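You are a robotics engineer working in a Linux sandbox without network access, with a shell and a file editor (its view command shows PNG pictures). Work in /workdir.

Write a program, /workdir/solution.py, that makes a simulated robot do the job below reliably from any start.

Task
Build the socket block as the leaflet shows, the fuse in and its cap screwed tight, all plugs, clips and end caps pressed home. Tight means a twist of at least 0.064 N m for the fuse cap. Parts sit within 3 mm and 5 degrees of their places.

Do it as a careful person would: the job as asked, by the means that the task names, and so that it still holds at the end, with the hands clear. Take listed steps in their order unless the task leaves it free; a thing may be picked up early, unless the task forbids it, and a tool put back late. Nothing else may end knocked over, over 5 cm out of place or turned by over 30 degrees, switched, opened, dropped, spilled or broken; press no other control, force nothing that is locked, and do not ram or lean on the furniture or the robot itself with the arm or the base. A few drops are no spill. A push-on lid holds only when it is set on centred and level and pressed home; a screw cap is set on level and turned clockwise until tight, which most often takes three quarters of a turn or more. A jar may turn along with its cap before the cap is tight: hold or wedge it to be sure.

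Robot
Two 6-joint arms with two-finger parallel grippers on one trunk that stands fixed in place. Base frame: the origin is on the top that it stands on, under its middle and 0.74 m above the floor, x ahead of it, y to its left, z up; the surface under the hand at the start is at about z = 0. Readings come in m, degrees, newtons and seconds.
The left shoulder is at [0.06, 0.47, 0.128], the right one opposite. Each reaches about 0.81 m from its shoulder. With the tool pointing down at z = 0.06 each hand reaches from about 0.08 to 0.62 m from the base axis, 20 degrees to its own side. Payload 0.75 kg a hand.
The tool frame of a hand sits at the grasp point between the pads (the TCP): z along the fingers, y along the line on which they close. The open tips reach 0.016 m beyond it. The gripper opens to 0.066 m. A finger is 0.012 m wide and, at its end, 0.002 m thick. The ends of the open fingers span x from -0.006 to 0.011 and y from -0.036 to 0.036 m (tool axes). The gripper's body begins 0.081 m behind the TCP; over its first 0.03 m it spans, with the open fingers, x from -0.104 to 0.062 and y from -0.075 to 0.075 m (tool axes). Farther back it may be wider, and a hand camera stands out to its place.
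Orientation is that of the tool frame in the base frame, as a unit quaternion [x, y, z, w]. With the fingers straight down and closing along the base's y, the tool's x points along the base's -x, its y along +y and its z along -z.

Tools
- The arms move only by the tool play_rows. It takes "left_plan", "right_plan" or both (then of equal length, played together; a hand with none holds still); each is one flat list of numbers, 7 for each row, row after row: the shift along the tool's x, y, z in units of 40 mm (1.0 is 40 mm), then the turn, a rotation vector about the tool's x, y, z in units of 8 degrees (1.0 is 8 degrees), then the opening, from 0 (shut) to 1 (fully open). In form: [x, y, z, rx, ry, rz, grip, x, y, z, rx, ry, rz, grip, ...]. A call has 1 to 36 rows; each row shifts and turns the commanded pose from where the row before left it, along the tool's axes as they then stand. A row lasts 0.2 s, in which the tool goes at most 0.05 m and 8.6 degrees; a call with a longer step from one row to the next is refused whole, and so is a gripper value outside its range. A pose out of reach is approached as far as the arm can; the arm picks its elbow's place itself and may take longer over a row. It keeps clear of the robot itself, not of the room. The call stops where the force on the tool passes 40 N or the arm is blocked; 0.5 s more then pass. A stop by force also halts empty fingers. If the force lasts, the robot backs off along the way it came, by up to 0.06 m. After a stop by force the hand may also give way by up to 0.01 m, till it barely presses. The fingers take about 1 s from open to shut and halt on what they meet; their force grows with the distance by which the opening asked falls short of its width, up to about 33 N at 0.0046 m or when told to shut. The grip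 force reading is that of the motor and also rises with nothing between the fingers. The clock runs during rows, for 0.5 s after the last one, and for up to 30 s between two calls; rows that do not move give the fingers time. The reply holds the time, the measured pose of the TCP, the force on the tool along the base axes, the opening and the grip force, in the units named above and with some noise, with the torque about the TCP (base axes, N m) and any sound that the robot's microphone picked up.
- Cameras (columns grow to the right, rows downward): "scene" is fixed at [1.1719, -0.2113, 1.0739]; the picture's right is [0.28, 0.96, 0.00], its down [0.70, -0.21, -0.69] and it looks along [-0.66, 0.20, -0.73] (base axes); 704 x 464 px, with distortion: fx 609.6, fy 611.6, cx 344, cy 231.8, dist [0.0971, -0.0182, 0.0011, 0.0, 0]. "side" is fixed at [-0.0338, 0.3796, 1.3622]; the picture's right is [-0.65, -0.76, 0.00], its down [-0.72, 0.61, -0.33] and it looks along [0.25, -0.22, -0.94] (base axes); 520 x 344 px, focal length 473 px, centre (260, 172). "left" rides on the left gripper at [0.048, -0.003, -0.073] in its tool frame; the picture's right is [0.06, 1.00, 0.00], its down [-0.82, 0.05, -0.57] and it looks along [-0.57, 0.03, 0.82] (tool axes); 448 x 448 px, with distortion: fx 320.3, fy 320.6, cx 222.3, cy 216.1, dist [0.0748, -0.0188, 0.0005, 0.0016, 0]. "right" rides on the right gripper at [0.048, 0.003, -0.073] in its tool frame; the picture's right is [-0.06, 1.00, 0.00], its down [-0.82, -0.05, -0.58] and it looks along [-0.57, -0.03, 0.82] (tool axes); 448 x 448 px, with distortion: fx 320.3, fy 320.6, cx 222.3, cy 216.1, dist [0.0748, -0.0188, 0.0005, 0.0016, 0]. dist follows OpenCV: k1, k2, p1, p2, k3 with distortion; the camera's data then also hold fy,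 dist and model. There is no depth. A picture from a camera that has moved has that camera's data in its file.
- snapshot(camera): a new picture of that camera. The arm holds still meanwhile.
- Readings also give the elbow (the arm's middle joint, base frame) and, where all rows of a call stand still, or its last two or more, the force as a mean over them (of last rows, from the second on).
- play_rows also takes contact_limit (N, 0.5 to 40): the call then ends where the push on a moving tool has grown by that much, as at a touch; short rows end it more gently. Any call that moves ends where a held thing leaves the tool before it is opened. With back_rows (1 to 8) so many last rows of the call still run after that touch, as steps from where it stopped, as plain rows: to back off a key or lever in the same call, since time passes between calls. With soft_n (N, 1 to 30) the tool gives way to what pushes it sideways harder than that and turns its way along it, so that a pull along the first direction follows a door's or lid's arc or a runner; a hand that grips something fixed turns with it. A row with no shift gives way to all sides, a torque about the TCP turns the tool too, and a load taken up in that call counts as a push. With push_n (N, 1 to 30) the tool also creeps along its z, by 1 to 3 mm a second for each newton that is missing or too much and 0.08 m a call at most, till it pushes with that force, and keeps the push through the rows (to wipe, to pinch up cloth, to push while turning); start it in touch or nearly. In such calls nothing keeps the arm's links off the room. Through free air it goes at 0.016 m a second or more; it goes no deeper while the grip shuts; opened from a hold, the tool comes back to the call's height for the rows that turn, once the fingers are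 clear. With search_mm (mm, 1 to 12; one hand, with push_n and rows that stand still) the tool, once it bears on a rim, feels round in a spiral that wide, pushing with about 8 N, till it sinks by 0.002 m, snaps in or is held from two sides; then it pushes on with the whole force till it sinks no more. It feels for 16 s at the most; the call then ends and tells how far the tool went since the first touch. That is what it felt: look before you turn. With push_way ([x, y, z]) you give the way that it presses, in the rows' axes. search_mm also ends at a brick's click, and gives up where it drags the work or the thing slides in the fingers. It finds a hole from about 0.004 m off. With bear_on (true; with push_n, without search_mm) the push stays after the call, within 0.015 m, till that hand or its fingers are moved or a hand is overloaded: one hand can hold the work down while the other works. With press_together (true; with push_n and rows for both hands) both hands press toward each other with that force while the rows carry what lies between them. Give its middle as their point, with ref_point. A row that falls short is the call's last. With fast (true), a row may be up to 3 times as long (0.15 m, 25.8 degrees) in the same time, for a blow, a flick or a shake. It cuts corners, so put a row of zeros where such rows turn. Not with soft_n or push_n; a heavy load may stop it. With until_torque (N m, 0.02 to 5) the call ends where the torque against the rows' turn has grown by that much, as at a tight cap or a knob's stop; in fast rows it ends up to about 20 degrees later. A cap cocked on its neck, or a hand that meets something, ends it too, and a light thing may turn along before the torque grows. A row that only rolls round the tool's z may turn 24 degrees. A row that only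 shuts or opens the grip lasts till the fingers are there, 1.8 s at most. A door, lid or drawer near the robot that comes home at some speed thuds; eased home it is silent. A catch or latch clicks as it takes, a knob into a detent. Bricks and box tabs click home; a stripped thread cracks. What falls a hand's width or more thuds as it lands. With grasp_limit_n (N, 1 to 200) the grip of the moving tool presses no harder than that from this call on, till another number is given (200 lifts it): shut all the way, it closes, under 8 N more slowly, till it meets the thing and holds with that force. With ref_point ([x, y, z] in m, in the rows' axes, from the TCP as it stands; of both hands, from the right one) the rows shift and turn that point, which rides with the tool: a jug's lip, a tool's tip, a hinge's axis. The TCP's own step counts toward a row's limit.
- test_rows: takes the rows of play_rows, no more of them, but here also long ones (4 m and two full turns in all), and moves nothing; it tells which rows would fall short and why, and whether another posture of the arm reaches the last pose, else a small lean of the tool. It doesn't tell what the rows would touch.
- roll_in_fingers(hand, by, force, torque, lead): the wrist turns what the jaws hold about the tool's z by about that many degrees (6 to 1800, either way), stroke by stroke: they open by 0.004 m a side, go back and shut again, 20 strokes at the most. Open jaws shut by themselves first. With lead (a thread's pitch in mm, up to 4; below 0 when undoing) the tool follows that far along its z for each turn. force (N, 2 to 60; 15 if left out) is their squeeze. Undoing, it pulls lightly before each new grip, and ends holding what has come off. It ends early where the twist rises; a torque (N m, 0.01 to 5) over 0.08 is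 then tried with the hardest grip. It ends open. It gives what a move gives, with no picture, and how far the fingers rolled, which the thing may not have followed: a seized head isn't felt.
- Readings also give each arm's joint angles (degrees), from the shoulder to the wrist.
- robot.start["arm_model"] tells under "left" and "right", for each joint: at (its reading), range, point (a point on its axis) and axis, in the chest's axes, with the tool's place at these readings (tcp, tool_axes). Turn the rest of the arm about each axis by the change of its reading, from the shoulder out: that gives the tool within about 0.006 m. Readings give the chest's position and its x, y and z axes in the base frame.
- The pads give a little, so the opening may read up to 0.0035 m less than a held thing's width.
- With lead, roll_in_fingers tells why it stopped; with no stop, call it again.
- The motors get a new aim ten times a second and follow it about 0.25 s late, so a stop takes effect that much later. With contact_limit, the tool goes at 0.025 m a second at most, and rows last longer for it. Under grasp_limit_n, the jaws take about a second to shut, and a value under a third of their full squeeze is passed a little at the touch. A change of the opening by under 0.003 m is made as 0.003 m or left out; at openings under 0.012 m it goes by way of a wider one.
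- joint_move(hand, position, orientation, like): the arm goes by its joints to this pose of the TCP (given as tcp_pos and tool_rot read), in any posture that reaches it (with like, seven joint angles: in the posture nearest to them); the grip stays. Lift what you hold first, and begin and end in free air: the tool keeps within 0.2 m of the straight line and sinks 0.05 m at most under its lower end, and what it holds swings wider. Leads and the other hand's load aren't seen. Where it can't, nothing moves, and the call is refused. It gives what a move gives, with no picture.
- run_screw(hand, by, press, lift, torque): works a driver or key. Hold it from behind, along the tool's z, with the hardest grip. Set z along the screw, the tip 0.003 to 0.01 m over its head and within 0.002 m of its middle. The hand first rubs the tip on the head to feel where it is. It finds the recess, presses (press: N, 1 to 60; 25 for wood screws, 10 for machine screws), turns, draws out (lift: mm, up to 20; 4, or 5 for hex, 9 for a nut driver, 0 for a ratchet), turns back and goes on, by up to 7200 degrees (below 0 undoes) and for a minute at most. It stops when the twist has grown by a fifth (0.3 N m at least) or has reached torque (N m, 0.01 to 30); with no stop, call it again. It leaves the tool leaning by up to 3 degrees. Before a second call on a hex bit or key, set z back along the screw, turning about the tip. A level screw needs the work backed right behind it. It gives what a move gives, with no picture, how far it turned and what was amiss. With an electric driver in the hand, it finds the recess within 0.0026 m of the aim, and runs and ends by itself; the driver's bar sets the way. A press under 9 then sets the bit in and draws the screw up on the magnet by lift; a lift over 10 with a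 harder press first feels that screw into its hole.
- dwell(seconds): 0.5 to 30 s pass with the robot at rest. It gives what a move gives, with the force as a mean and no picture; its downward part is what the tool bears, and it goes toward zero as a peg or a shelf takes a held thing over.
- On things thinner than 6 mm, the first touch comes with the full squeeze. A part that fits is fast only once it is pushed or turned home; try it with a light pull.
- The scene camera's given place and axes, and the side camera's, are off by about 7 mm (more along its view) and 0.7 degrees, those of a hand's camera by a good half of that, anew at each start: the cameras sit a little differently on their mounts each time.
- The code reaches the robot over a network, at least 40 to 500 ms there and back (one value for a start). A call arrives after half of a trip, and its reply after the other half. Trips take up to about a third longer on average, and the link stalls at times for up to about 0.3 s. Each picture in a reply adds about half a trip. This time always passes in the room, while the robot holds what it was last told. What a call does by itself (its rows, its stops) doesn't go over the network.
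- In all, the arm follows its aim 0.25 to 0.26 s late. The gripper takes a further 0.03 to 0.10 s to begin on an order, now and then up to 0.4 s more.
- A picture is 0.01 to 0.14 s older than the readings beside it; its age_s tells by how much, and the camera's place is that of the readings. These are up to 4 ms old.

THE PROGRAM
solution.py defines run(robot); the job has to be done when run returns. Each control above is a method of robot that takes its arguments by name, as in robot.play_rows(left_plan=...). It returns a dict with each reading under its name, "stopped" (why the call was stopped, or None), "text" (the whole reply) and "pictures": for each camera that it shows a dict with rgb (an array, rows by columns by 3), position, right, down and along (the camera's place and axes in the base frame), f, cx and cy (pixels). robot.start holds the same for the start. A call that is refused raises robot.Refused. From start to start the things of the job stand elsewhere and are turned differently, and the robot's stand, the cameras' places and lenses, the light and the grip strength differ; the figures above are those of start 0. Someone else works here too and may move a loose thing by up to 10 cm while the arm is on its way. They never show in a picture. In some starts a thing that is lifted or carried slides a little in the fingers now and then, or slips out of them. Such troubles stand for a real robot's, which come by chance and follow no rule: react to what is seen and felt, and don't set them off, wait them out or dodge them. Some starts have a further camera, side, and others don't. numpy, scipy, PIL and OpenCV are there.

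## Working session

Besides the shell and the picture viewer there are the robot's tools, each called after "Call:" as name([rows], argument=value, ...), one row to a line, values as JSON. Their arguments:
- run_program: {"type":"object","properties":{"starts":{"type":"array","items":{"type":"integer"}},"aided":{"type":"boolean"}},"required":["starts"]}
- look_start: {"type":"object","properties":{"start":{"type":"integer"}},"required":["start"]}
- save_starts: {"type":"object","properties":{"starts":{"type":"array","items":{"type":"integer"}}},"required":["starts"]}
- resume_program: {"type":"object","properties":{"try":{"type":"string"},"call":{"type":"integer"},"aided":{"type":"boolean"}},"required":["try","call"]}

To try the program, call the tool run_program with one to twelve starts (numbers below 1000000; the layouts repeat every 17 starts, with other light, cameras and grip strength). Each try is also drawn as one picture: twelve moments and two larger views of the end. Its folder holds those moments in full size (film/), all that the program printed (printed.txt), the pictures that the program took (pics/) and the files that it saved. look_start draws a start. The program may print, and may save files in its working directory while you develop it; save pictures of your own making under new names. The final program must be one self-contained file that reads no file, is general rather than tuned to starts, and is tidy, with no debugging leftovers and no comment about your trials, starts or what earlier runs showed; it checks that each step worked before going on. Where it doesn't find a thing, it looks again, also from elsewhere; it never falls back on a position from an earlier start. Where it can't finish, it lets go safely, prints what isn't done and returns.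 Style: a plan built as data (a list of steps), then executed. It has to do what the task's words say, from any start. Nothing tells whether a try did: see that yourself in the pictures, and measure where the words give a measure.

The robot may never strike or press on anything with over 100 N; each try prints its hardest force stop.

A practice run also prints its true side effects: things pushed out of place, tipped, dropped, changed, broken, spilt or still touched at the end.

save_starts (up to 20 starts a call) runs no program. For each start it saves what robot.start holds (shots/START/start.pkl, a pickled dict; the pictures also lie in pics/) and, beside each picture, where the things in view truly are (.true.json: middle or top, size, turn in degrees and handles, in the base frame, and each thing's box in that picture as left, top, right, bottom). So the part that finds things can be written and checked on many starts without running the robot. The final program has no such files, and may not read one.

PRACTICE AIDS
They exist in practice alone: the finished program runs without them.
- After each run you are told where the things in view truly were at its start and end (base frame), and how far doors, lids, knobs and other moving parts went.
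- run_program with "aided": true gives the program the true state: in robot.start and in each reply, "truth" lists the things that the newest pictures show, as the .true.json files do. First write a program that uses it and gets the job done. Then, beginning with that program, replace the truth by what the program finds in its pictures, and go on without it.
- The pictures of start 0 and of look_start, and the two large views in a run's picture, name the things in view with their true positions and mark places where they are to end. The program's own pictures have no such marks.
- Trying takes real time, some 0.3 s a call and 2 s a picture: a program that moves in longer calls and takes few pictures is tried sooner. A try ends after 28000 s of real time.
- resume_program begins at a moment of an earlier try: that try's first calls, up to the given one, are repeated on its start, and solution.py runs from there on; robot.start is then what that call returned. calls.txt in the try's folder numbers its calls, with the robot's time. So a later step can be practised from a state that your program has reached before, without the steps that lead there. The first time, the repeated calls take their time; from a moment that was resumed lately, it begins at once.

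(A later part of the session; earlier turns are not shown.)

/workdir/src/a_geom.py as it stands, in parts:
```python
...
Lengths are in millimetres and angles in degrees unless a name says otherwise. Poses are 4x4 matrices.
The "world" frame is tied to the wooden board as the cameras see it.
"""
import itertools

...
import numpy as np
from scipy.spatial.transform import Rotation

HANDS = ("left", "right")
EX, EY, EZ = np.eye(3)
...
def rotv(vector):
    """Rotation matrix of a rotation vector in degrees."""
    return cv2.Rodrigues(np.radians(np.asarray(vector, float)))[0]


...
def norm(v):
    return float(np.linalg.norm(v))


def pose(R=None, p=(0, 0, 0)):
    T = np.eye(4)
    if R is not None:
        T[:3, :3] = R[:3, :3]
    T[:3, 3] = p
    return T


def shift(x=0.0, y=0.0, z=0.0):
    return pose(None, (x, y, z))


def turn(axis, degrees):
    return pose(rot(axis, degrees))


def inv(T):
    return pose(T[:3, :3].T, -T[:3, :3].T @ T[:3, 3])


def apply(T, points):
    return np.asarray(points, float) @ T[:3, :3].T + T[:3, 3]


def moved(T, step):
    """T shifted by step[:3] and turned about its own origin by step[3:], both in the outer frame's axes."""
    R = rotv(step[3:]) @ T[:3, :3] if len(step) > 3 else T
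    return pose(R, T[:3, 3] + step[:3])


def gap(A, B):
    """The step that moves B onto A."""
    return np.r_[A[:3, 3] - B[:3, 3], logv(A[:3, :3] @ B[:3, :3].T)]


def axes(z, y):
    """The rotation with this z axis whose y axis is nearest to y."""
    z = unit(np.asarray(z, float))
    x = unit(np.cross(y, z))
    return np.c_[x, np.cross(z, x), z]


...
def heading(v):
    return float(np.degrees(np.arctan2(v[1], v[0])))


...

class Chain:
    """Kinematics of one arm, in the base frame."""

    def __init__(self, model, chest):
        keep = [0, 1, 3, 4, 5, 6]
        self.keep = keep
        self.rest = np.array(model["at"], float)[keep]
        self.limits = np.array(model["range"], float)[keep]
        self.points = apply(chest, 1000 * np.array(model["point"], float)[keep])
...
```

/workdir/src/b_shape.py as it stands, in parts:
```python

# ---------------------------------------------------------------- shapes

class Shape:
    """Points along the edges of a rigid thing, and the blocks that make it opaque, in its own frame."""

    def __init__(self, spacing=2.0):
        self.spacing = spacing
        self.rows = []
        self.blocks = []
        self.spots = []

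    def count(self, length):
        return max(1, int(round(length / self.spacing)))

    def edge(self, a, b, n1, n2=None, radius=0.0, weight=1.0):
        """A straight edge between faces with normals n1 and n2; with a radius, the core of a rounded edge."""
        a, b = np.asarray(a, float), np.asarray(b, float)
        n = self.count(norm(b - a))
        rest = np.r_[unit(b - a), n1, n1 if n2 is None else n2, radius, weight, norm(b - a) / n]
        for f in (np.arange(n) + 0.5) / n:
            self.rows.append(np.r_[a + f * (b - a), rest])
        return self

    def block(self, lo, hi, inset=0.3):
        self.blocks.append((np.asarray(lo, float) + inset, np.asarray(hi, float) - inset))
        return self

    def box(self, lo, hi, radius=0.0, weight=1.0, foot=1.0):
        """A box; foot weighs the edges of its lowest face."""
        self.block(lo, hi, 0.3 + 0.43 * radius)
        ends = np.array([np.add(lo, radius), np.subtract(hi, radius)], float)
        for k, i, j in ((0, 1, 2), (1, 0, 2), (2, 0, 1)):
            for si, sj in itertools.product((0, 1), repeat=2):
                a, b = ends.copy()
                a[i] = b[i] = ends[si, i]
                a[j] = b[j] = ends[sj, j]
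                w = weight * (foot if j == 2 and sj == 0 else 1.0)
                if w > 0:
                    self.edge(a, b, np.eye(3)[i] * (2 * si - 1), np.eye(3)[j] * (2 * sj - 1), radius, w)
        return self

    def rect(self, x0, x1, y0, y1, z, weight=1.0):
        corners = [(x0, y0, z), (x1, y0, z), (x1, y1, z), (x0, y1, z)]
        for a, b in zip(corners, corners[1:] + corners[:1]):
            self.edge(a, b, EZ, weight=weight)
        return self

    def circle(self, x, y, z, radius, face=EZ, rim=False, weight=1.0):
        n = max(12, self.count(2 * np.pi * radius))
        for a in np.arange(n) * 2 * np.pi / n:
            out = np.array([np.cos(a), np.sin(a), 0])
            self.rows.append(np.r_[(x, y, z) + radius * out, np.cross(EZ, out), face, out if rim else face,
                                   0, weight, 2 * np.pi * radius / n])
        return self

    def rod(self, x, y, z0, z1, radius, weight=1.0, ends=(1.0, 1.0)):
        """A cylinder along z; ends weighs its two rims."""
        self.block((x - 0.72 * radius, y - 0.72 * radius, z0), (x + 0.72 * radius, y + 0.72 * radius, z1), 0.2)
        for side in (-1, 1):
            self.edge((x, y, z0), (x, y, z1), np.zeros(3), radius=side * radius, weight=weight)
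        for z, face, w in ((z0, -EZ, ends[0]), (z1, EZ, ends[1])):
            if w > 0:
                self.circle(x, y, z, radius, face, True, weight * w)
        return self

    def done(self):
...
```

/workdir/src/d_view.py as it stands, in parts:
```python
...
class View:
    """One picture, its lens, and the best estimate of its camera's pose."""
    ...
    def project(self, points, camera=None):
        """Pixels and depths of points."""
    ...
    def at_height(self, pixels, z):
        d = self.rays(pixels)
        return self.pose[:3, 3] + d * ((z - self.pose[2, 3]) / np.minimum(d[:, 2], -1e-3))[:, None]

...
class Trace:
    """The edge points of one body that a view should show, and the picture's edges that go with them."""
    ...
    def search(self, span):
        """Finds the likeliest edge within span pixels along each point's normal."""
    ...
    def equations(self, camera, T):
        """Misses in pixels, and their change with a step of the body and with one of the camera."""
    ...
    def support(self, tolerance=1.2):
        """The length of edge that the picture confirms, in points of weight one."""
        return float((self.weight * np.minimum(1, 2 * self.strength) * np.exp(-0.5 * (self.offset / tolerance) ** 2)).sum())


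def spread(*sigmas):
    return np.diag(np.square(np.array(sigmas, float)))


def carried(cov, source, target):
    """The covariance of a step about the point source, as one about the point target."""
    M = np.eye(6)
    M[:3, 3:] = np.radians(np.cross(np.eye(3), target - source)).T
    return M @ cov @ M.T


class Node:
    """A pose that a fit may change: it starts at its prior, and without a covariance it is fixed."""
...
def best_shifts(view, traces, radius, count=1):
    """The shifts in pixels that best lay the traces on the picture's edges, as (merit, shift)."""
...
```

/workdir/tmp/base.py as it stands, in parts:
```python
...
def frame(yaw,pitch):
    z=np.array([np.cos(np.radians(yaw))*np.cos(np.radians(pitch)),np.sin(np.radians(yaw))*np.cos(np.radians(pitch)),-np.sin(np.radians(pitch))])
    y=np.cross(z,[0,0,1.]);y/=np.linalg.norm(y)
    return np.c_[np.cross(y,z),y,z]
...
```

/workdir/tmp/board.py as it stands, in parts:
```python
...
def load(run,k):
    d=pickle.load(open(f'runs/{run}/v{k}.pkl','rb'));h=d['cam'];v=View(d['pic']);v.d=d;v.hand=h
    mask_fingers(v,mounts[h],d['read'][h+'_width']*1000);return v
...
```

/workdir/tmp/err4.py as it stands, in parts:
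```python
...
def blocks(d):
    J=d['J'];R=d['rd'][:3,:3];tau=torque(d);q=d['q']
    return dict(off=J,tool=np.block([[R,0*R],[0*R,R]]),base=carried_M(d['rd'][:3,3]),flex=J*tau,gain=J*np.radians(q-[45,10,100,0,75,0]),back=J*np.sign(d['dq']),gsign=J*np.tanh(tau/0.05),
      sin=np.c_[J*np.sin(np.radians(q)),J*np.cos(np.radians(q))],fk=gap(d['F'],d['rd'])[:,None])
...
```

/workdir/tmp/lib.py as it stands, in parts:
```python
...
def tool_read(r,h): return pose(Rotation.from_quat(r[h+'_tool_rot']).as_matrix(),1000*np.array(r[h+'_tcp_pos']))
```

View /workdir/tmp/a.png

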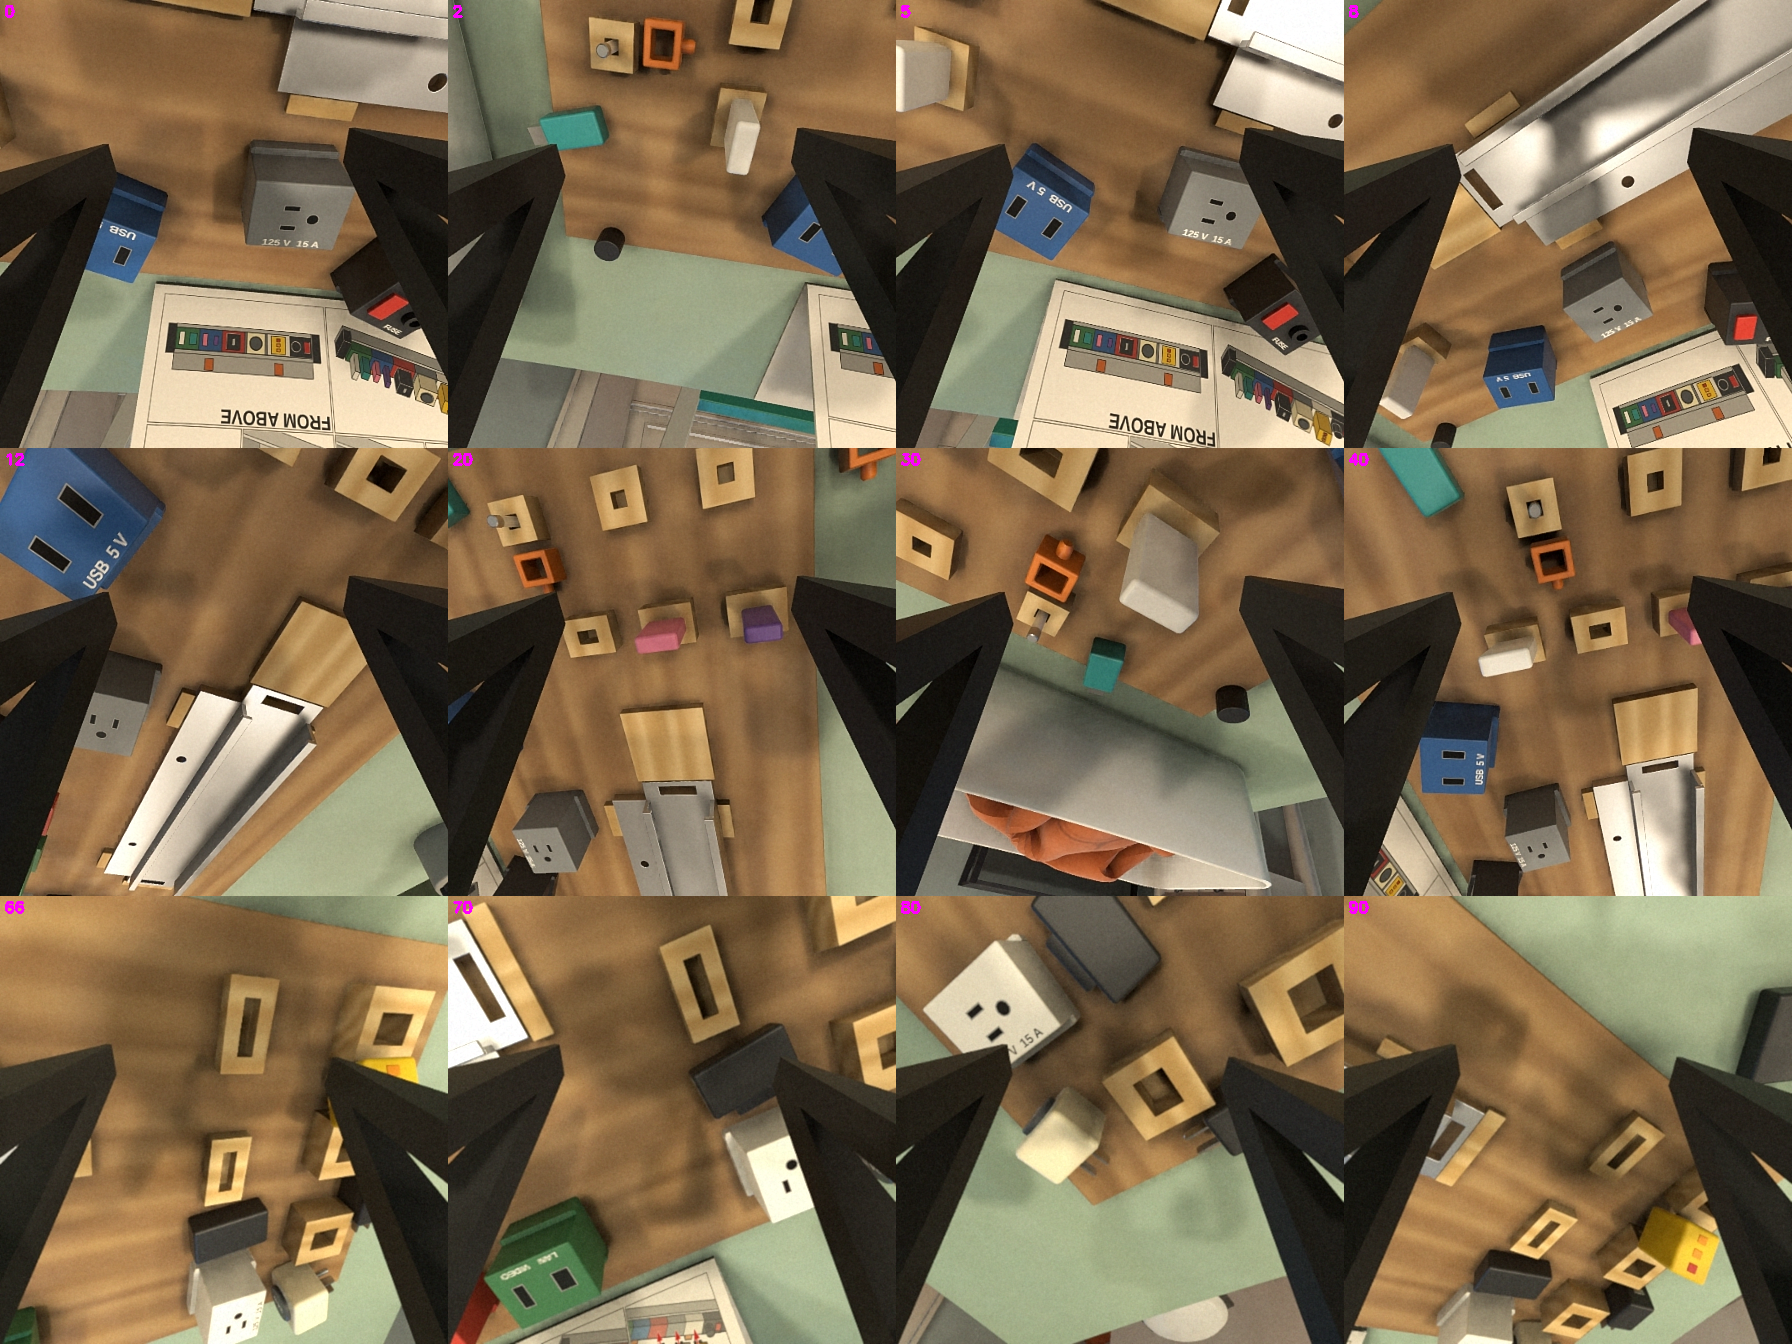

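```bash
cd /workdir; mkdir -p old; cp -r src old/src1; python3 - <<'E'
s=open('src/a_geom.py').read()
s=s[:s.index('class Chain')]
s=s.replace('''The "world" frame is tied to the wooden board as the cameras see it.''','''The world frame is tied to the wooden board: its origin lies on the table under the middle of the rail, its y
runs along the rail to the left.''')
s+='''def spins(axis, degrees):
    """Rotation matrices about one coordinate axis, for an array of angles."""
    c, s = np.cos(np.radians(degrees)), np.sin(np.radians(degrees))
    i, j = (axis + 1) % 3, (axis + 2) % 3
    R = np.zeros(np.shape(degrees) + (3, 3))
    R[..., axis, axis] = 1
    R[..., i, i], R[..., i, j], R[..., j, i], R[..., j, j] = c, -s, s, c
    return R


def between(A, B, share):
    return moved(A, share * gap(B, A))


class Chain:
    """Kinematics of one arm: waist, shoulder, elbow, forearm roll, wrist pitch and wrist roll.

    Poses are in the base frame; all methods take stacks of poses or of joint angles as well.
    """
    AXES = (2, 1, 1, 0, 1, 0)
    TOOL = np.array([[0, 0, 1], [0, 1, 0], [-1, 0, 0]], float)

    def __init__(self, model, chest):
        used = [0, 1, 3, 4, 5, 6]
        points = apply(chest, 1000 * np.array(model["point"], float)[used])
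        tool = chest @ pose(np.array(model["tool_axes"], float).T, 1000 * np.array(model["tcp"], float))
        self.shoulder = points[1]
        self.links = (0, norm(points[2] - points[1]), norm(points[4] - points[2]), 0, 0, norm(tool[:3, 3] - points[4]))
        rest = self.inverse(tool)
        signs = np.sign((self.forward(rest)[2] * (np.array(model["axis"], float)[used] @ chest[:3, :3].T)).sum(1))
        travel = (np.array(model["range"], float) - np.array(model["at"], float)[:, None])[used]
        self.limits = np.sort(rest[:, None] + signs[:, None] * travel, axis=1)

    def forward(self, q):
        """The tool's pose, and the joints' points and axes."""
        R, p = np.eye(3), np.broadcast_to(self.shoulder, q.shape[:-1] + (3,))
        points, directions = [], []
        for j, (axis, length) in enumerate(zip(self.AXES, self.links)):
            R = R @ spins(axis, q[..., j])
            points.append(p)
            directions.append(R[..., axis])
            p = p + length * R[..., 0]
        T = np.zeros(q.shape[:-1] + (4, 4))
        T[..., :3, :3], T[..., :3, 3], T[..., 3, 3] = R @ self.TOOL, p, 1
        return T, np.stack(points, -2), np.stack(directions, -2)

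    def inverse(self, T):
        """Joint angles with the elbow up; NaN where the pose is out of reach."""
        upper, fore = self.links[1:3]
        w = T[..., :3, 3] - self.links[5] * T[..., :3, 2] - self.shoulder
        d = np.linalg.norm(w, axis=-1)
        cosine = (d * d - upper * upper - fore * fore) / (2 * upper * fore)
        bend = np.arccos(np.where(np.abs(cosine) < 1, cosine, np.nan))
        lift = np.arcsin(w[..., 2] / d) + np.arctan2(fore * np.sin(bend), upper + fore * np.cos(bend))
        waist, lift, bend = np.degrees([np.arctan2(w[..., 1], w[..., 0]), lift, bend])
        R = np.swapaxes(spins(2, waist) @ spins(1, bend - lift), -1, -2) @ T[..., :3, :3] @ self.TOOL.T
        wrist = np.degrees([np.arctan2(R[..., 1, 0], -R[..., 2, 0]), np.arccos(np.clip(R[..., 0, 0], -1, 1)),
                            np.arctan2(R[..., 0, 1], R[..., 0, 2])])
        return np.stack([waist, -lift, bend, *wrist], -1)

    def jacobian(self, q):
        """The tool's step per degree of each joint."""
        T, points, directions = self.forward(q)
        return np.r_[np.radians(np.cross(directions, T[:3, 3] - points)).T, directions.T]

    def loads(self, q):
        """The torque of the arm's own weight on each joint, roughly, in N m."""
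        T, points, directions = self.forward(q)
        masses = ((2, 0.8, (points[..., 1, :] + points[..., 2, :]) / 2), (3, 0.7, (points[..., 2, :] + points[..., 4, :]) / 2),
                  (5, 0.9, T[..., :3, 3] - 130 * T[..., :3, 2]))
        out = np.zeros(q.shape)
        for joints, mass, centre in masses:
            lever = (centre[..., None, :] - points[..., :joints, :]) / 1000
            out[..., :joints] += mass * 9.81 * (np.cross(lever, -EZ) * directions[..., :joints, :]).sum(-1)
        return out
'''
open('src/a_geom.py','w').write(s)
E
python3 - <<'E'
exec(open('/workdir/tmp/lib.py').read())
for S in (0,5):
  st=pickle.load(open(f'/workdir/shots/{S}/start.pkl','rb'))
  chest=pose(np.array(st['chest axes']).T,1000*np.array(st['chest position']))
  for h in HANDS:
    c=Chain(st['arm_model'][h],chest); T=tool_read(st,h); q=c.inverse(T); print(h,c.shoulder,np.array(c.links),q,st[h+'_joint angles'],gap(c.forward(q)[0],T),c.loads(q)); print(c.limits.T)
for S in range(17):
  st=pickle.load(open(f'/workdir/shots/{S}/start.pkl','rb')); print(S,st['chest position'],st['left_tcp_pos'],st['right_tcp_pos'],st['left_joint angles'][4:],st['left_width'])
E
```

```text
left [ 60.1 469.8 128. ] [  0.   305.86 300.02   0.     0.   199.72] [-50.23 -69.77  57.66   0.01 102.84 -50.23] [50.2, 9.0, 0.0, 68.9, 0.0, 102.8, 50.1] [ 0.  0.  0. -0. -0.  0.] [ 0.    5.66  3.59 -0.   -0.01  0.  ]
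[[-175.01 -182.79   -9.2  -174.96 -105.03 -175.05]
 [ 174.99   -8.79  166.8   175.04  125.97  174.95]]
right [  60.1 -470.2  128. ] [  0.   305.95 299.93   0.     0.   199.71] [ 51.48 -64.37  60.95  -0.02  93.99  51.48] [51.5, 14.4, 0.0, 72.1, 0.0, 94.1, 51.4] [-0. -0.  0.  0. -0. -0.] [ 0.    6.26  3.67  0.   -0.01  0.  ]
[[-175.   -182.78   -9.21 -175.03 -105.04 -174.95]
 [ 175.     -8.78  166.79  174.97  125.96  175.05]]
left [ 60.1 470.1 128. ] [  0.   305.88 300.     0.     0.   199.72] [-41.55 -67.46  65.35  -0.04  92.85 -41.55] [41.6, 11.4, 0.0, 76.5, 0.0, 92.9, 41.5] [ 0.  0. -0. -0. -0.  0.] [ 0.    5.97  3.67  0.   -0.01  0.  ]
[[-175.01 -182.79   -9.21 -174.97 -105.04 -175.05]
 [ 174.99   -8.79  166.79  175.03  125.96  174.95]]
right [  60.1 -469.9  128. ] [  0.   305.94 299.91   0.     0.   199.71] [ 51.42 -64.6   61.12  -0.02  94.06  51.31] [51.4, 14.2, 0.0, 72.3, 0.0, 94.1, 51.3] [-0.  0.  0.  0. -0. -0.] [ 0.    6.24  3.66  0.   -0.01  0.  ]
[[-174.99 -182.77   -9.23 -175.04 -105.03 -174.95]
 [ 175.01   -8.77  166.77  174.96  125.97  175.05]]
0 [0.0001, -0.0002, 0.128] [0.3138, 0.165, 0.2782] [0.3278, -0.134, 0.222] [0.0, 102.8, 50.1] 0.0659
1 [0.0, -0.0001, 0.1281] [0.3264, 0.1382, 0.2223] [0.3228, -0.1459, 0.222] [-0.1, 93.7, 51.2] 0.066
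2 [-0.0, 0.0001, 0.1279] [0.4027, 0.2924, 0.2229] [0.3429, -0.0889, 0.2419] [-0.1, 90.9, 27.4] 0.066
3 [0.0, 0.0, 0.1279] [0.3712, 0.1936, 0.2218] [0.3324, -0.1223, 0.2502] [0.0, 93.1, 41.5] 0.0659
4 [-0.0, 0.0001, 0.1279] [0.3335, 0.1198, 0.2215] [0.3534, -0.2234, 0.2228] [0.0, 95.7, 51.9] 0.066
5 [0.0001, 0.0001, 0.128] [0.3702, 0.1951, 0.2219] [0.3274, -0.1349, 0.2229] [0.0, 92.9, 41.5] 0.066
6 [-0.0001, 0.0, 0.1282] [0.3174, 0.2736, 0.3137] [0.2805, -0.0745, 0.2733] [-0.1, 106.5, 37.3] 0.0661
7 [0.0002, 0.0001, 0.1281] [0.3299, 0.1292, 0.2657] [0.2652, -0.1171, 0.2218] [0.1, 104.0, 51.5] 0.0659
8 [0.0002, 0.0, 0.128] [0.325, 0.1414, 0.2217] [0.3294, -0.1291, 0.2216] [0.0, 93.5, 51.1] 0.066
9 [-0.0, 0.0001, 0.1279] [0.3184, 0.1554, 0.2227] [0.3238, -0.1435, 0.2615] [0.0, 92.3, 50.5] 0.066
10 [-0.0001, -0.0, 0.128] [0.3246, 0.1413, 0.2217] [0.2767, -0.0872, 0.2646] [0.0, 93.6, 51.1] 0.066
11 [-0.0002, -0.0001, 0.128] [0.3683, 0.1985, 0.2221] [0.3291, -0.1318, 0.2222] [0.0, 92.6, 41.3] 0.066
12 [0.0, -0.0001, 0.1279] [0.3489, 0.2315, 0.2228] [0.3439, -0.0868, 0.2459] [0.0, 90.3, 39.5] 0.0659
13 [-0.0001, -0.0001, 0.1282] [0.3369, 0.249, 0.2626] [0.3441, -0.0818, 0.2214] [0.1, 97.2, 38.6] 0.0661
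14 [0.0001, 0.0001, 0.128] [0.3233, 0.1446, 0.2226] [0.3433, -0.0878, 0.2209] [0.1, 93.3, 50.9] 0.0661
15 [0.0, -0.0001, 0.1281] [0.3577, 0.2177, 0.2223] [0.2788, -0.0794, 0.2564] [0.0, 91.3, 40.2] 0.066
16 [-0.0001, 0.0, 0.128] [0.3519, 0.2273, 0.2482] [0.3433, -0.0881, 0.2216] [0.0, 95.7, 39.7] 0.066
```

```bash
cd /workdir; head -c 3000 runs/007_start1/printed.txt; echo; cat shots/0/pics/*scene*.true.json | head -c 1500; ls shots/0/pics
```

```text
{"time_s": 0.0, "things": [{"name": "switch module", "centre": [0.494, -0.008, 0.033], "size": [0.05, 0.05, 0.045], "yaw": 65.0, "tilt": 0, "foot_top_z": [0.01, 0.055], "box": [342, 311, 369, 343]}, {"name": "white outlet module", "centre": [0.466, 0.309, 0.03], "size": [0.05, 0.05, 0.04], "yaw": -180.0, "tilt": 0, "foot_top_z": [0.01, 0.05], "box": [475, 264, 508, 297]}, {"name": "grey outlet module", "centre": [0.428, -0.096, 0.03], "size": [0.05, 0.05, 0.04], "yaw": 93.0, "tilt": 0, "foot_top_z": [0.01, 0.05], "box": [291, 295, 322, 329]}, {"name": "red outlet module", "centre": [0.47, 0.075, 0.03], "size": [0.05, 0.05, 0.04], "yaw": -90.0, "tilt": 0, "foot_top_z": [0.01, 0.05], "box": [375, 291, 405, 325]}, {"name": "charger module", "centre": [0.463, -0.199, 0.03], "size": [0.05, 0.05, 0.04], "yaw": -109.0, "tilt": 0, "foot_top_z": [0.01, 0.05], "box": [245, 322, 275, 353]}, {"name": "data module", "centre": [0.47, 0.155, 0.03], "size": [0.05, 0.05, 0.04], "yaw": -90.0, "tilt": 0, "foot_top_z": [0.01, 0.05], "box": [410, 283, 441, 316]}, {"name": "fuse", "centre": [0.375, -0.34, 0.028], "size": [0.006, 0.006, 0.032], "yaw": -90.0, "tilt": 0, "foot_top_z": [0.012, 0.044], "box": [181, 314, 186, 322]}, {"name": "end cap", "centre": [0.142, 0.332, 0.009], "size": [0.018, 0.058, 0.039], "yaw": 130.0, "tilt": 90, "foot_top_z":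 [0.0, 0.018], "box": [428, 179, 455, 199]}, {"name": "end cap", "centre": [0.411, 0.308, 0.019], "size": [0.018, 0.058, 0.039], "yaw": 10.0, "tilt": 90000_left.json
000_left.png
000_left.true.json
000_right.json
000_right.png
000_right.true.json
000_scene.json
000_scene.png
000_scene.true.json
000_side.json
000_side.png
000_side.true.json
```

```bash
cd /workdir; python3 - <<'E'
s=open('src/b_shape.py').read()
s=s.replace('''# ---------------------------------------------------------------- shapes

class Shape:''','''# ---------------------------------------------------------------- shapes

def corners(lo, hi):
    return np.array(list(itertools.product(*zip(lo, hi))), float)


class Solid:
    """A convex body with eight corners, listed like those of a box."""

    def __init__(self, points, planes=None):
        self.points = np.asarray(points, float)
        self.planes = np.unique(ConvexHull(self.points).equations.round(5), axis=0) if planes is None else planes
        self.lo, self.hi = self.points.min(0), self.points.max(0)

    def at(self, T):
        return Solid(apply(T, self.points), self.planes @ inv(T))

    def skin(self, spacing):
        """Points all over its surface."""
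        cube = self.points.reshape(2, 2, 2, 3)
        counts = [2 + int(np.linalg.norm(np.diff(cube, axis=k), axis=-1).max() / spacing) for k in range(3)]
        grid = np.array(list(itertools.product(*(np.linspace(0, 1, n) for n in counts))))
        grid = grid[((grid == 0) | (grid == 1)).any(1)]
        u, v, w = (np.c_[1 - g, g] for g in grid.T)
        return np.einsum("ni,nj,nk,ijkd->nd", u, v, w, cube)


def clearance(points, solids, cap=25.0):
    """How far each point is from the table and from the solids, up to cap."""
    flat = points.reshape(-1, 3)
    order = np.argsort(flat[:, 2])
    flat = flat[order]
    x, y, z = flat.T.copy()
    best = np.minimum(z, cap)
    lo, hi = flat.min(0) - cap, flat.max(0) + cap
    for s in solids:
        if (s.lo < hi).all() and (s.hi > lo).all():
            a, b = np.searchsorted(z, (s.lo[2] - cap, s.hi[2] + cap))
            near = a + np.flatnonzero((x[a:b] > s.lo[0] - cap) & (x[a:b] < s.hi[0] + cap)
                                      & (y[a:b] > s.lo[1] - cap) & (y[a:b] < s.hi[1] + cap))
            best[near] = np.minimum(best[near], (s.planes[:, :3] @ flat[near].T + s.planes[:, 3:]).max(0))
    out = np.empty(len(best))
    out[order] = best
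    return out.reshape(points.shape[:-1])


class Shape:''')
s=s.replace("        self.spots = []\n","        self.solids = []\n")
s=s.replace('''    def block(self, lo, hi, inset=0.3):
        self.blocks.append((np.asarray(lo, float) + inset, np.asarray(hi, float) - inset))
''','''    def block(self, lo, hi, inset=0.3):
        self.solids.append(Solid(corners(lo, hi)))
        self.blocks.append((np.asarray(lo, float) + inset, np.asarray(hi, float) - inset))
''')
s=s.replace('''        self.block((x - 0.72 * radius, y - 0.72 * radius, z0), (x + 0.72 * radius, y + 0.72 * radius, z1), 0.2)
''','''        self.block((x - radius, y - radius, z0), (x + radius, y + radius, z1), np.array([0.32 * radius, 0.32 * radius, 0.2]))
''')
open('src/b_shape.py','w').write(s)
s=open('src/a_geom.py').read()
s=s.replace("from scipy.spatial.transform","from scipy.spatial import ConvexHull\nfrom scipy.spatial.transform")
s=s.replace('''def inv(T):
    return pose(T[:3, :3].T, -T[:3, :3].T @ T[:3, 3])


def apply(T, points):
    return np.asarray(points, float) @ T[:3, :3].T + T[:3, 3]
''','''def inv(T):
    return np.linalg.inv(T)


def apply(T, points):
    """The points carried by a pose, or by each of a stack of poses."""
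    offset = T[:3, 3] if T.ndim == 2 else T[..., None, :3, 3]
    return np.asarray(points, float) @ np.swapaxes(T[..., :3, :3], -1, -2) + offset
''')
open('src/a_geom.py','w').write(s)
E
cat > src/c_models.py <<'E'


# ---------------------------------------------------------------- the kit

FLOOR = 18.0
BOARD_TOP = 10.0


def make_board():
    board = Shape(2.5).box((-109.7, -419.5, 0), (209.4, 419.5, BOARD_TOP), weight=0.6, foot=0)
    board.box((-31.9, -234.9, BOARD_TOP), (31.9, -170.2, FLOOR), foot=0)
    board.box((-31.9, 170, BOARD_TOP), (31.9, 181.9, 16.1), foot=0)
    for x, y in itertools.product((-40.1, 60.9), (-142.9, 107.1)):
        board.box((x, y, BOARD_TOP), (x + 10, y + 35.8, 16.1), foot=0)
    holders = (((-65, -5), -375, 13.9, 13.9, 20.2, 4.3, 4.3), ((60,), -375, 11.9, 11.9, 26.2, 3.9, 3.9),
               ((-75, -20, 35, 90), -300, 16.9, 12.9, 26.2, 6.9, 4.6), ((-55, 40), 265, 25.9, 14, 20.2, 15.8, 4.8),
               ((-60, 25, 110), 355, 23, 23, 33.2, 9.5, 9.5))
    for xs, y, half_x, half_y, top, hole_x, hole_y in holders:
        for x in xs:
            board.box((x - half_x, y - half_y, BOARD_TOP), (x + half_x, y + half_y, top), foot=0)
            board.rect(x - hole_x, x + hole_x, y - hole_y, y + hole_y, top)
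    return board.done()


def make_rail():
    rail = Shape(2.5).box((-28.8, -168.9, BOARD_TOP), (28.8, 168.9, FLOOR), foot=0)
    rail.box((28.8, -150.4, BOARD_TOP), (60.1, 150.4, FLOOR + 0.2), foot=0)
    for side in (-1, 1):
        lip, wall = sorted((21.4 * side, 28.8 * side)), sorted((25.8 * side, 28.8 * side))
        rail.rect(*lip, -150.4, 150.4, 31.5).block((lip[0], -150.4, 28.5), (lip[1], 150.4, 31.5))
        rail.block((wall[0], -150.4, BOARD_TOP), (wall[1], 150.4, 31.5))
        rail.rect(-15.5, 15.5, 160 * side - 4.4, 160 * side + 4.4, FLOOR)
        rail.circle(47, 75 * side, FLOOR + 0.2, 3.9)
    return rail.done()


BOARD, RAIL = make_board(), make_rail()


def make_gripper(width, fine=False):
    """The fingers, the body, the camera and the wrist in the tool's frame."""
    solids = []
    for side in (-1, 1):
        for z0, z1 in ((16, -14), (-14, -81)):
            solids.append(Solid([(x0 + (x1 - x0) * f, side * (width / 2 + (y0 + (y1 - y0) * f)), z)
                                 for x0, x1 in ((-2.5, -38), (8.3, 27.5)) for y0, y1 in ((0, 0), (2.2, 42))
                                 for z in (z0, z1) for f in [(16 - z) / 97]]))
    return solids + [Solid(corners(*box)) for box in (((-104, -75, -135), (62, 75, -81)), ((34, -22, -90), (66, 22, -64)),
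                                                      ((-50, -50, -235), (50, 50, -135)))]
E
cat > src/e_arm.py <<'E'


# ---------------------------------------------------------------- calibration

class Trouble(Exception):
    """A step did not go as planned."""


class Calibration:
    """A Kalman filter for the gap between what the arms read and where the cameras see them.

    Each arm has joint offsets, the give of its joints under load, a step of its tool and a step of its base.
    """
    SIGMAS = np.array([2.5] * 6 + [0, 0.1, 0.1, 0.3, 0.3, 0] + [1, 1, 1, 0.4, 0.4, 0.4] + [1.5, 1.5, 1.5, 0.3, 0.3, 0.3])
    NOISE = spread(0.25, 0.25, 0.25, 0.07, 0.07, 0.07)

    def __init__(self, base):
        self.base = base
        self.state = np.zeros((2, len(self.SIGMAS)))
        self.forget()

    def forget(self):
        """Keeps the estimate as a first guess, but no longer trusts it."""
        self.cov = np.diag(np.tile(self.SIGMAS, 2) ** 2)
        self.loosen(12, 1.0, 1.0)

    def loosen(self, slide, twist, height=0.0):
        """Allows for a move of the board."""
        n = len(self.SIGMAS)
        common = np.zeros((2 * n, 6))
        common[n - 6:n] = common[-6:] = np.eye(6)
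        self.cov += common @ spread(slide, slide, height, 0, 0, twist) @ common.T

    def frames(self, x):
        return pose(rotv(x[21:]), x[18:21]) @ self.base, pose(rotv(x[15:18]), x[12:15])

    def place(self, arm, q, x=None):
        """Where the tool truly is at these joint readings."""
        x = self.state[arm.index] if x is None else x
        base, tool = self.frames(x)
        return base @ arm.chain.forward(q + x[:6] + x[6:12] * arm.chain.loads(q))[0] @ tool

    def solve(self, arm, T):
        """The joint readings at which the tool truly is at T."""
        x = self.state[arm.index]
        base, tool = self.frames(x)
        q = arm.chain.inverse(inv(base) @ T @ inv(tool)) - x[:6]
        return q - x[6:12] * arm.chain.loads(q - x[6:12] * arm.chain.loads(q))

    def camera(self, arm, q):
        """The camera's expected pose as a node, and how that changes with the state."""
        x = self.state[arm.index]
        T = self.place(arm, q) @ arm.mount
        H = np.zeros((6,) + self.state.shape)
        for k, step in enumerate(0.01 * np.eye(len(x))):
            H[:, arm.index, k] = 100 * gap(self.place(arm, q, x + step) @ arm.mount, T)
        H = H.reshape(6, -1)
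        return Node(T, H @ self.cov @ H.T + self.NOISE), H

    def learn(self, node, H):
        """Takes in a camera's node after it was fitted to its picture."""
        gain = self.cov @ H.T @ node.info
        self.state += (gain @ gap(node.T, node.prior)).reshape(self.state.shape)
        self.cov -= gain @ (inv(node.info) - node.cov) @ gain.T


def finger_edges(side):
    edges = Shape(1.0)
    outline = [(13.6, 14 * side, -12), (8, 2 * side, 16)], [(8, 0, 16), (-1.9, 0, 16)], [(-1.9, 0, 16), (-20.3, 5.05 * side, -35)]
    for a, b in outline:
        edges.edge(a, b, EX - EZ)
    return edges.done()


def find_mount(view, given, width):
    """The hand camera's true place on its gripper, from the outline of the open fingers."""
    fingers = [(finger_edges(side), Node(shift(0, side * width / 2))) for side in (-1, 1)]
    cov = spread(4, 3, 5, 0.25, 0.25, 0.25)
    dark = copy.copy(view)
    lit = np.repeat(view.image.max(2)[:, :, None] > 82, 3, 2)
    dark.image = cv2.GaussianBlur(200 * lit.astype(np.float32), (0, 0), 1.0)
    tries = [Node(shift(*offset) @ given, cov, given) for offset in itertools.product((-4, 0, 4), repeat=3)]
    for node in tries:
        fit([(dark, node, *finger) for finger in fingers], (20, 14, 10, 7, 4))
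    node = Node(max(tries, key=lambda n: n.support).T, cov, given)
    fit([(view, node, *finger) for finger in fingers], (4, 3, 2, 2))
    return node


def find_base(view):
    """The base frame's pose in the board's frame, from the scene camera's picture."""
    guesses = []
    for x, y, yaw in itertools.product(range(250, 400, 45), range(-120, 200, 40), (-6, -3, 0, 3, 6)):
        camera = inv(shift(x, y) @ turn(EZ, yaw)) @ view.read
        traces = [Trace(view, camera, shape, np.eye(4)) for shape in (BOARD, RAIL)]
        for merit, offset in best_shifts(view, traces, 16):
            view.pose = camera
            middle = view.project(np.zeros((1, 3)))[0]
            guesses.append((merit, shift(*-view.at_height(middle + offset, 0)[0]) @ camera))
    tries = []
    for _, camera in sorted(guesses, key=lambda g: -g[0])[:8]:
        cov = carried(spread(20, 20, 1, 0.1, 0.1, 3), np.zeros(3), camera[:3, 3]) + spread(8, 8, 8, 0.7, 0.7, 0.7)
        tries.append(Node(camera, cov))
        fit([(view, tries[-1], shape, Node(np.eye(4))) for shape in (BOARD, RAIL)], (8, 6, 4, 3, 2))
    view.pose = max(tries, key=lambda n: n.support).T
    board = view.read @ inv(view.pose)
    x, y, _ = board[:3, 3]
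    return inv(shift(x, y) @ turn(EZ, heading(board[:3, 0])))
E
sed -i 's/^import itertools/import copy\nimport itertools/' src/a_geom.py
cat > tmp/t1.py <<'E'
exec(open('/workdir/tmp/lib.py').read())
ims=[]
for S in range(17):
    st=pickle.load(open(f'/workdir/shots/{S}/start.pkl','rb')); t=time.time()
    v=View(st['pictures']['scene']); B=inv(find_base(v)); tr=[Trace(v,v.pose,s,np.eye(4)).search(3) for s in (BOARD,RAIL)]
    print(S,B[:3,3],round(heading(B[:3,0]),1),round(sum(x.support() for x in tr)/sum(x.weight.sum() for x in tr),2),gap(B@v.pose,v.read),round(time.time()-t,1))
E
python3 tmp/t1.py
```

```text
0 [312.15  58.35   0.  ] -0.1 0.86 [-1.45  7.37 -2.67 -0.39 -0.08  0.  ] 5.7
1 [299.75  41.75   0.  ] 0.9 0.85 [-2.3   3.37  3.75 -0.21 -0.14  0.  ] 5.8
2 [322.65  33.41   0.  ] -0.1 0.81 [ 8.04 -2.87 -8.81  0.22  0.6   0.  ] 5.6
3 [316.56  37.85   0.  ] 0.0 0.79 [ 6.5  -0.14  9.19  0.01  0.48  0.  ] 5.6
4 [300.38 -19.44   0.  ] -0.7 0.83 [ 2.71 -6.29  8.63  0.47  0.2   0.  ] 5.7
5 [320.66  29.64   0.  ] -0.3 0.85 [ 7.53 -8.68 -3.6   0.56  0.48  0.  ] 5.6
6 [305.25  81.02   0.  ] -0.1 0.85 [-8.32  1.24 -9.47 -0.08 -0.55  0.  ] 5.8
7 [300.1    3.32   0.  ] 0.7 0.67 [-6.36 14.99  0.45 -0.87 -0.37  0.  ] 5.8
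8 [316.11  -7.03   0.  ] -0.3 0.85 [-1.43  2.66 -2.72 -0.19 -0.1   0.  ] 5.7
9 [306.94  54.78   0.  ] -0.6 0.87 [-7.71  3.05 -1.41 -0.23 -0.6   0.  ] 6.1
10 [303.11  35.76   0.  ] -0.6 0.75 [-17.55   2.23  -2.    -0.15  -1.22   0.  ] 6.0
11 [312.98  26.84   0.  ] -0.4 0.84 [ 2.95 -2.08  6.02  0.1   0.14  0.  ] 6.0
12 [321.06  17.61   0.  ] 0.3 0.81 [-0.7  -9.23 -8.32  0.71 -0.05 -0.  ] 6.0
13 [318.55  87.24   0.  ] -0.4 0.84 [ 1.89 -3.53 -1.96  0.26  0.14  0.  ] 6.0
14 [296.51  33.97   0.  ] -0.4 0.85 [-9.39  1.22 13.19 -0.1  -0.74  0.  ] 6.1
15 [294.67  35.21   0.  ] 0.1 0.8 [-9.32 -3.04  9.85  0.24 -0.75 -0.  ] 5.5
16 [302.3   57.26   0.  ] 0.7 0.84 [ 4.58 17.03  3.54 -0.79  0.21 -0.  ] 5.2
```

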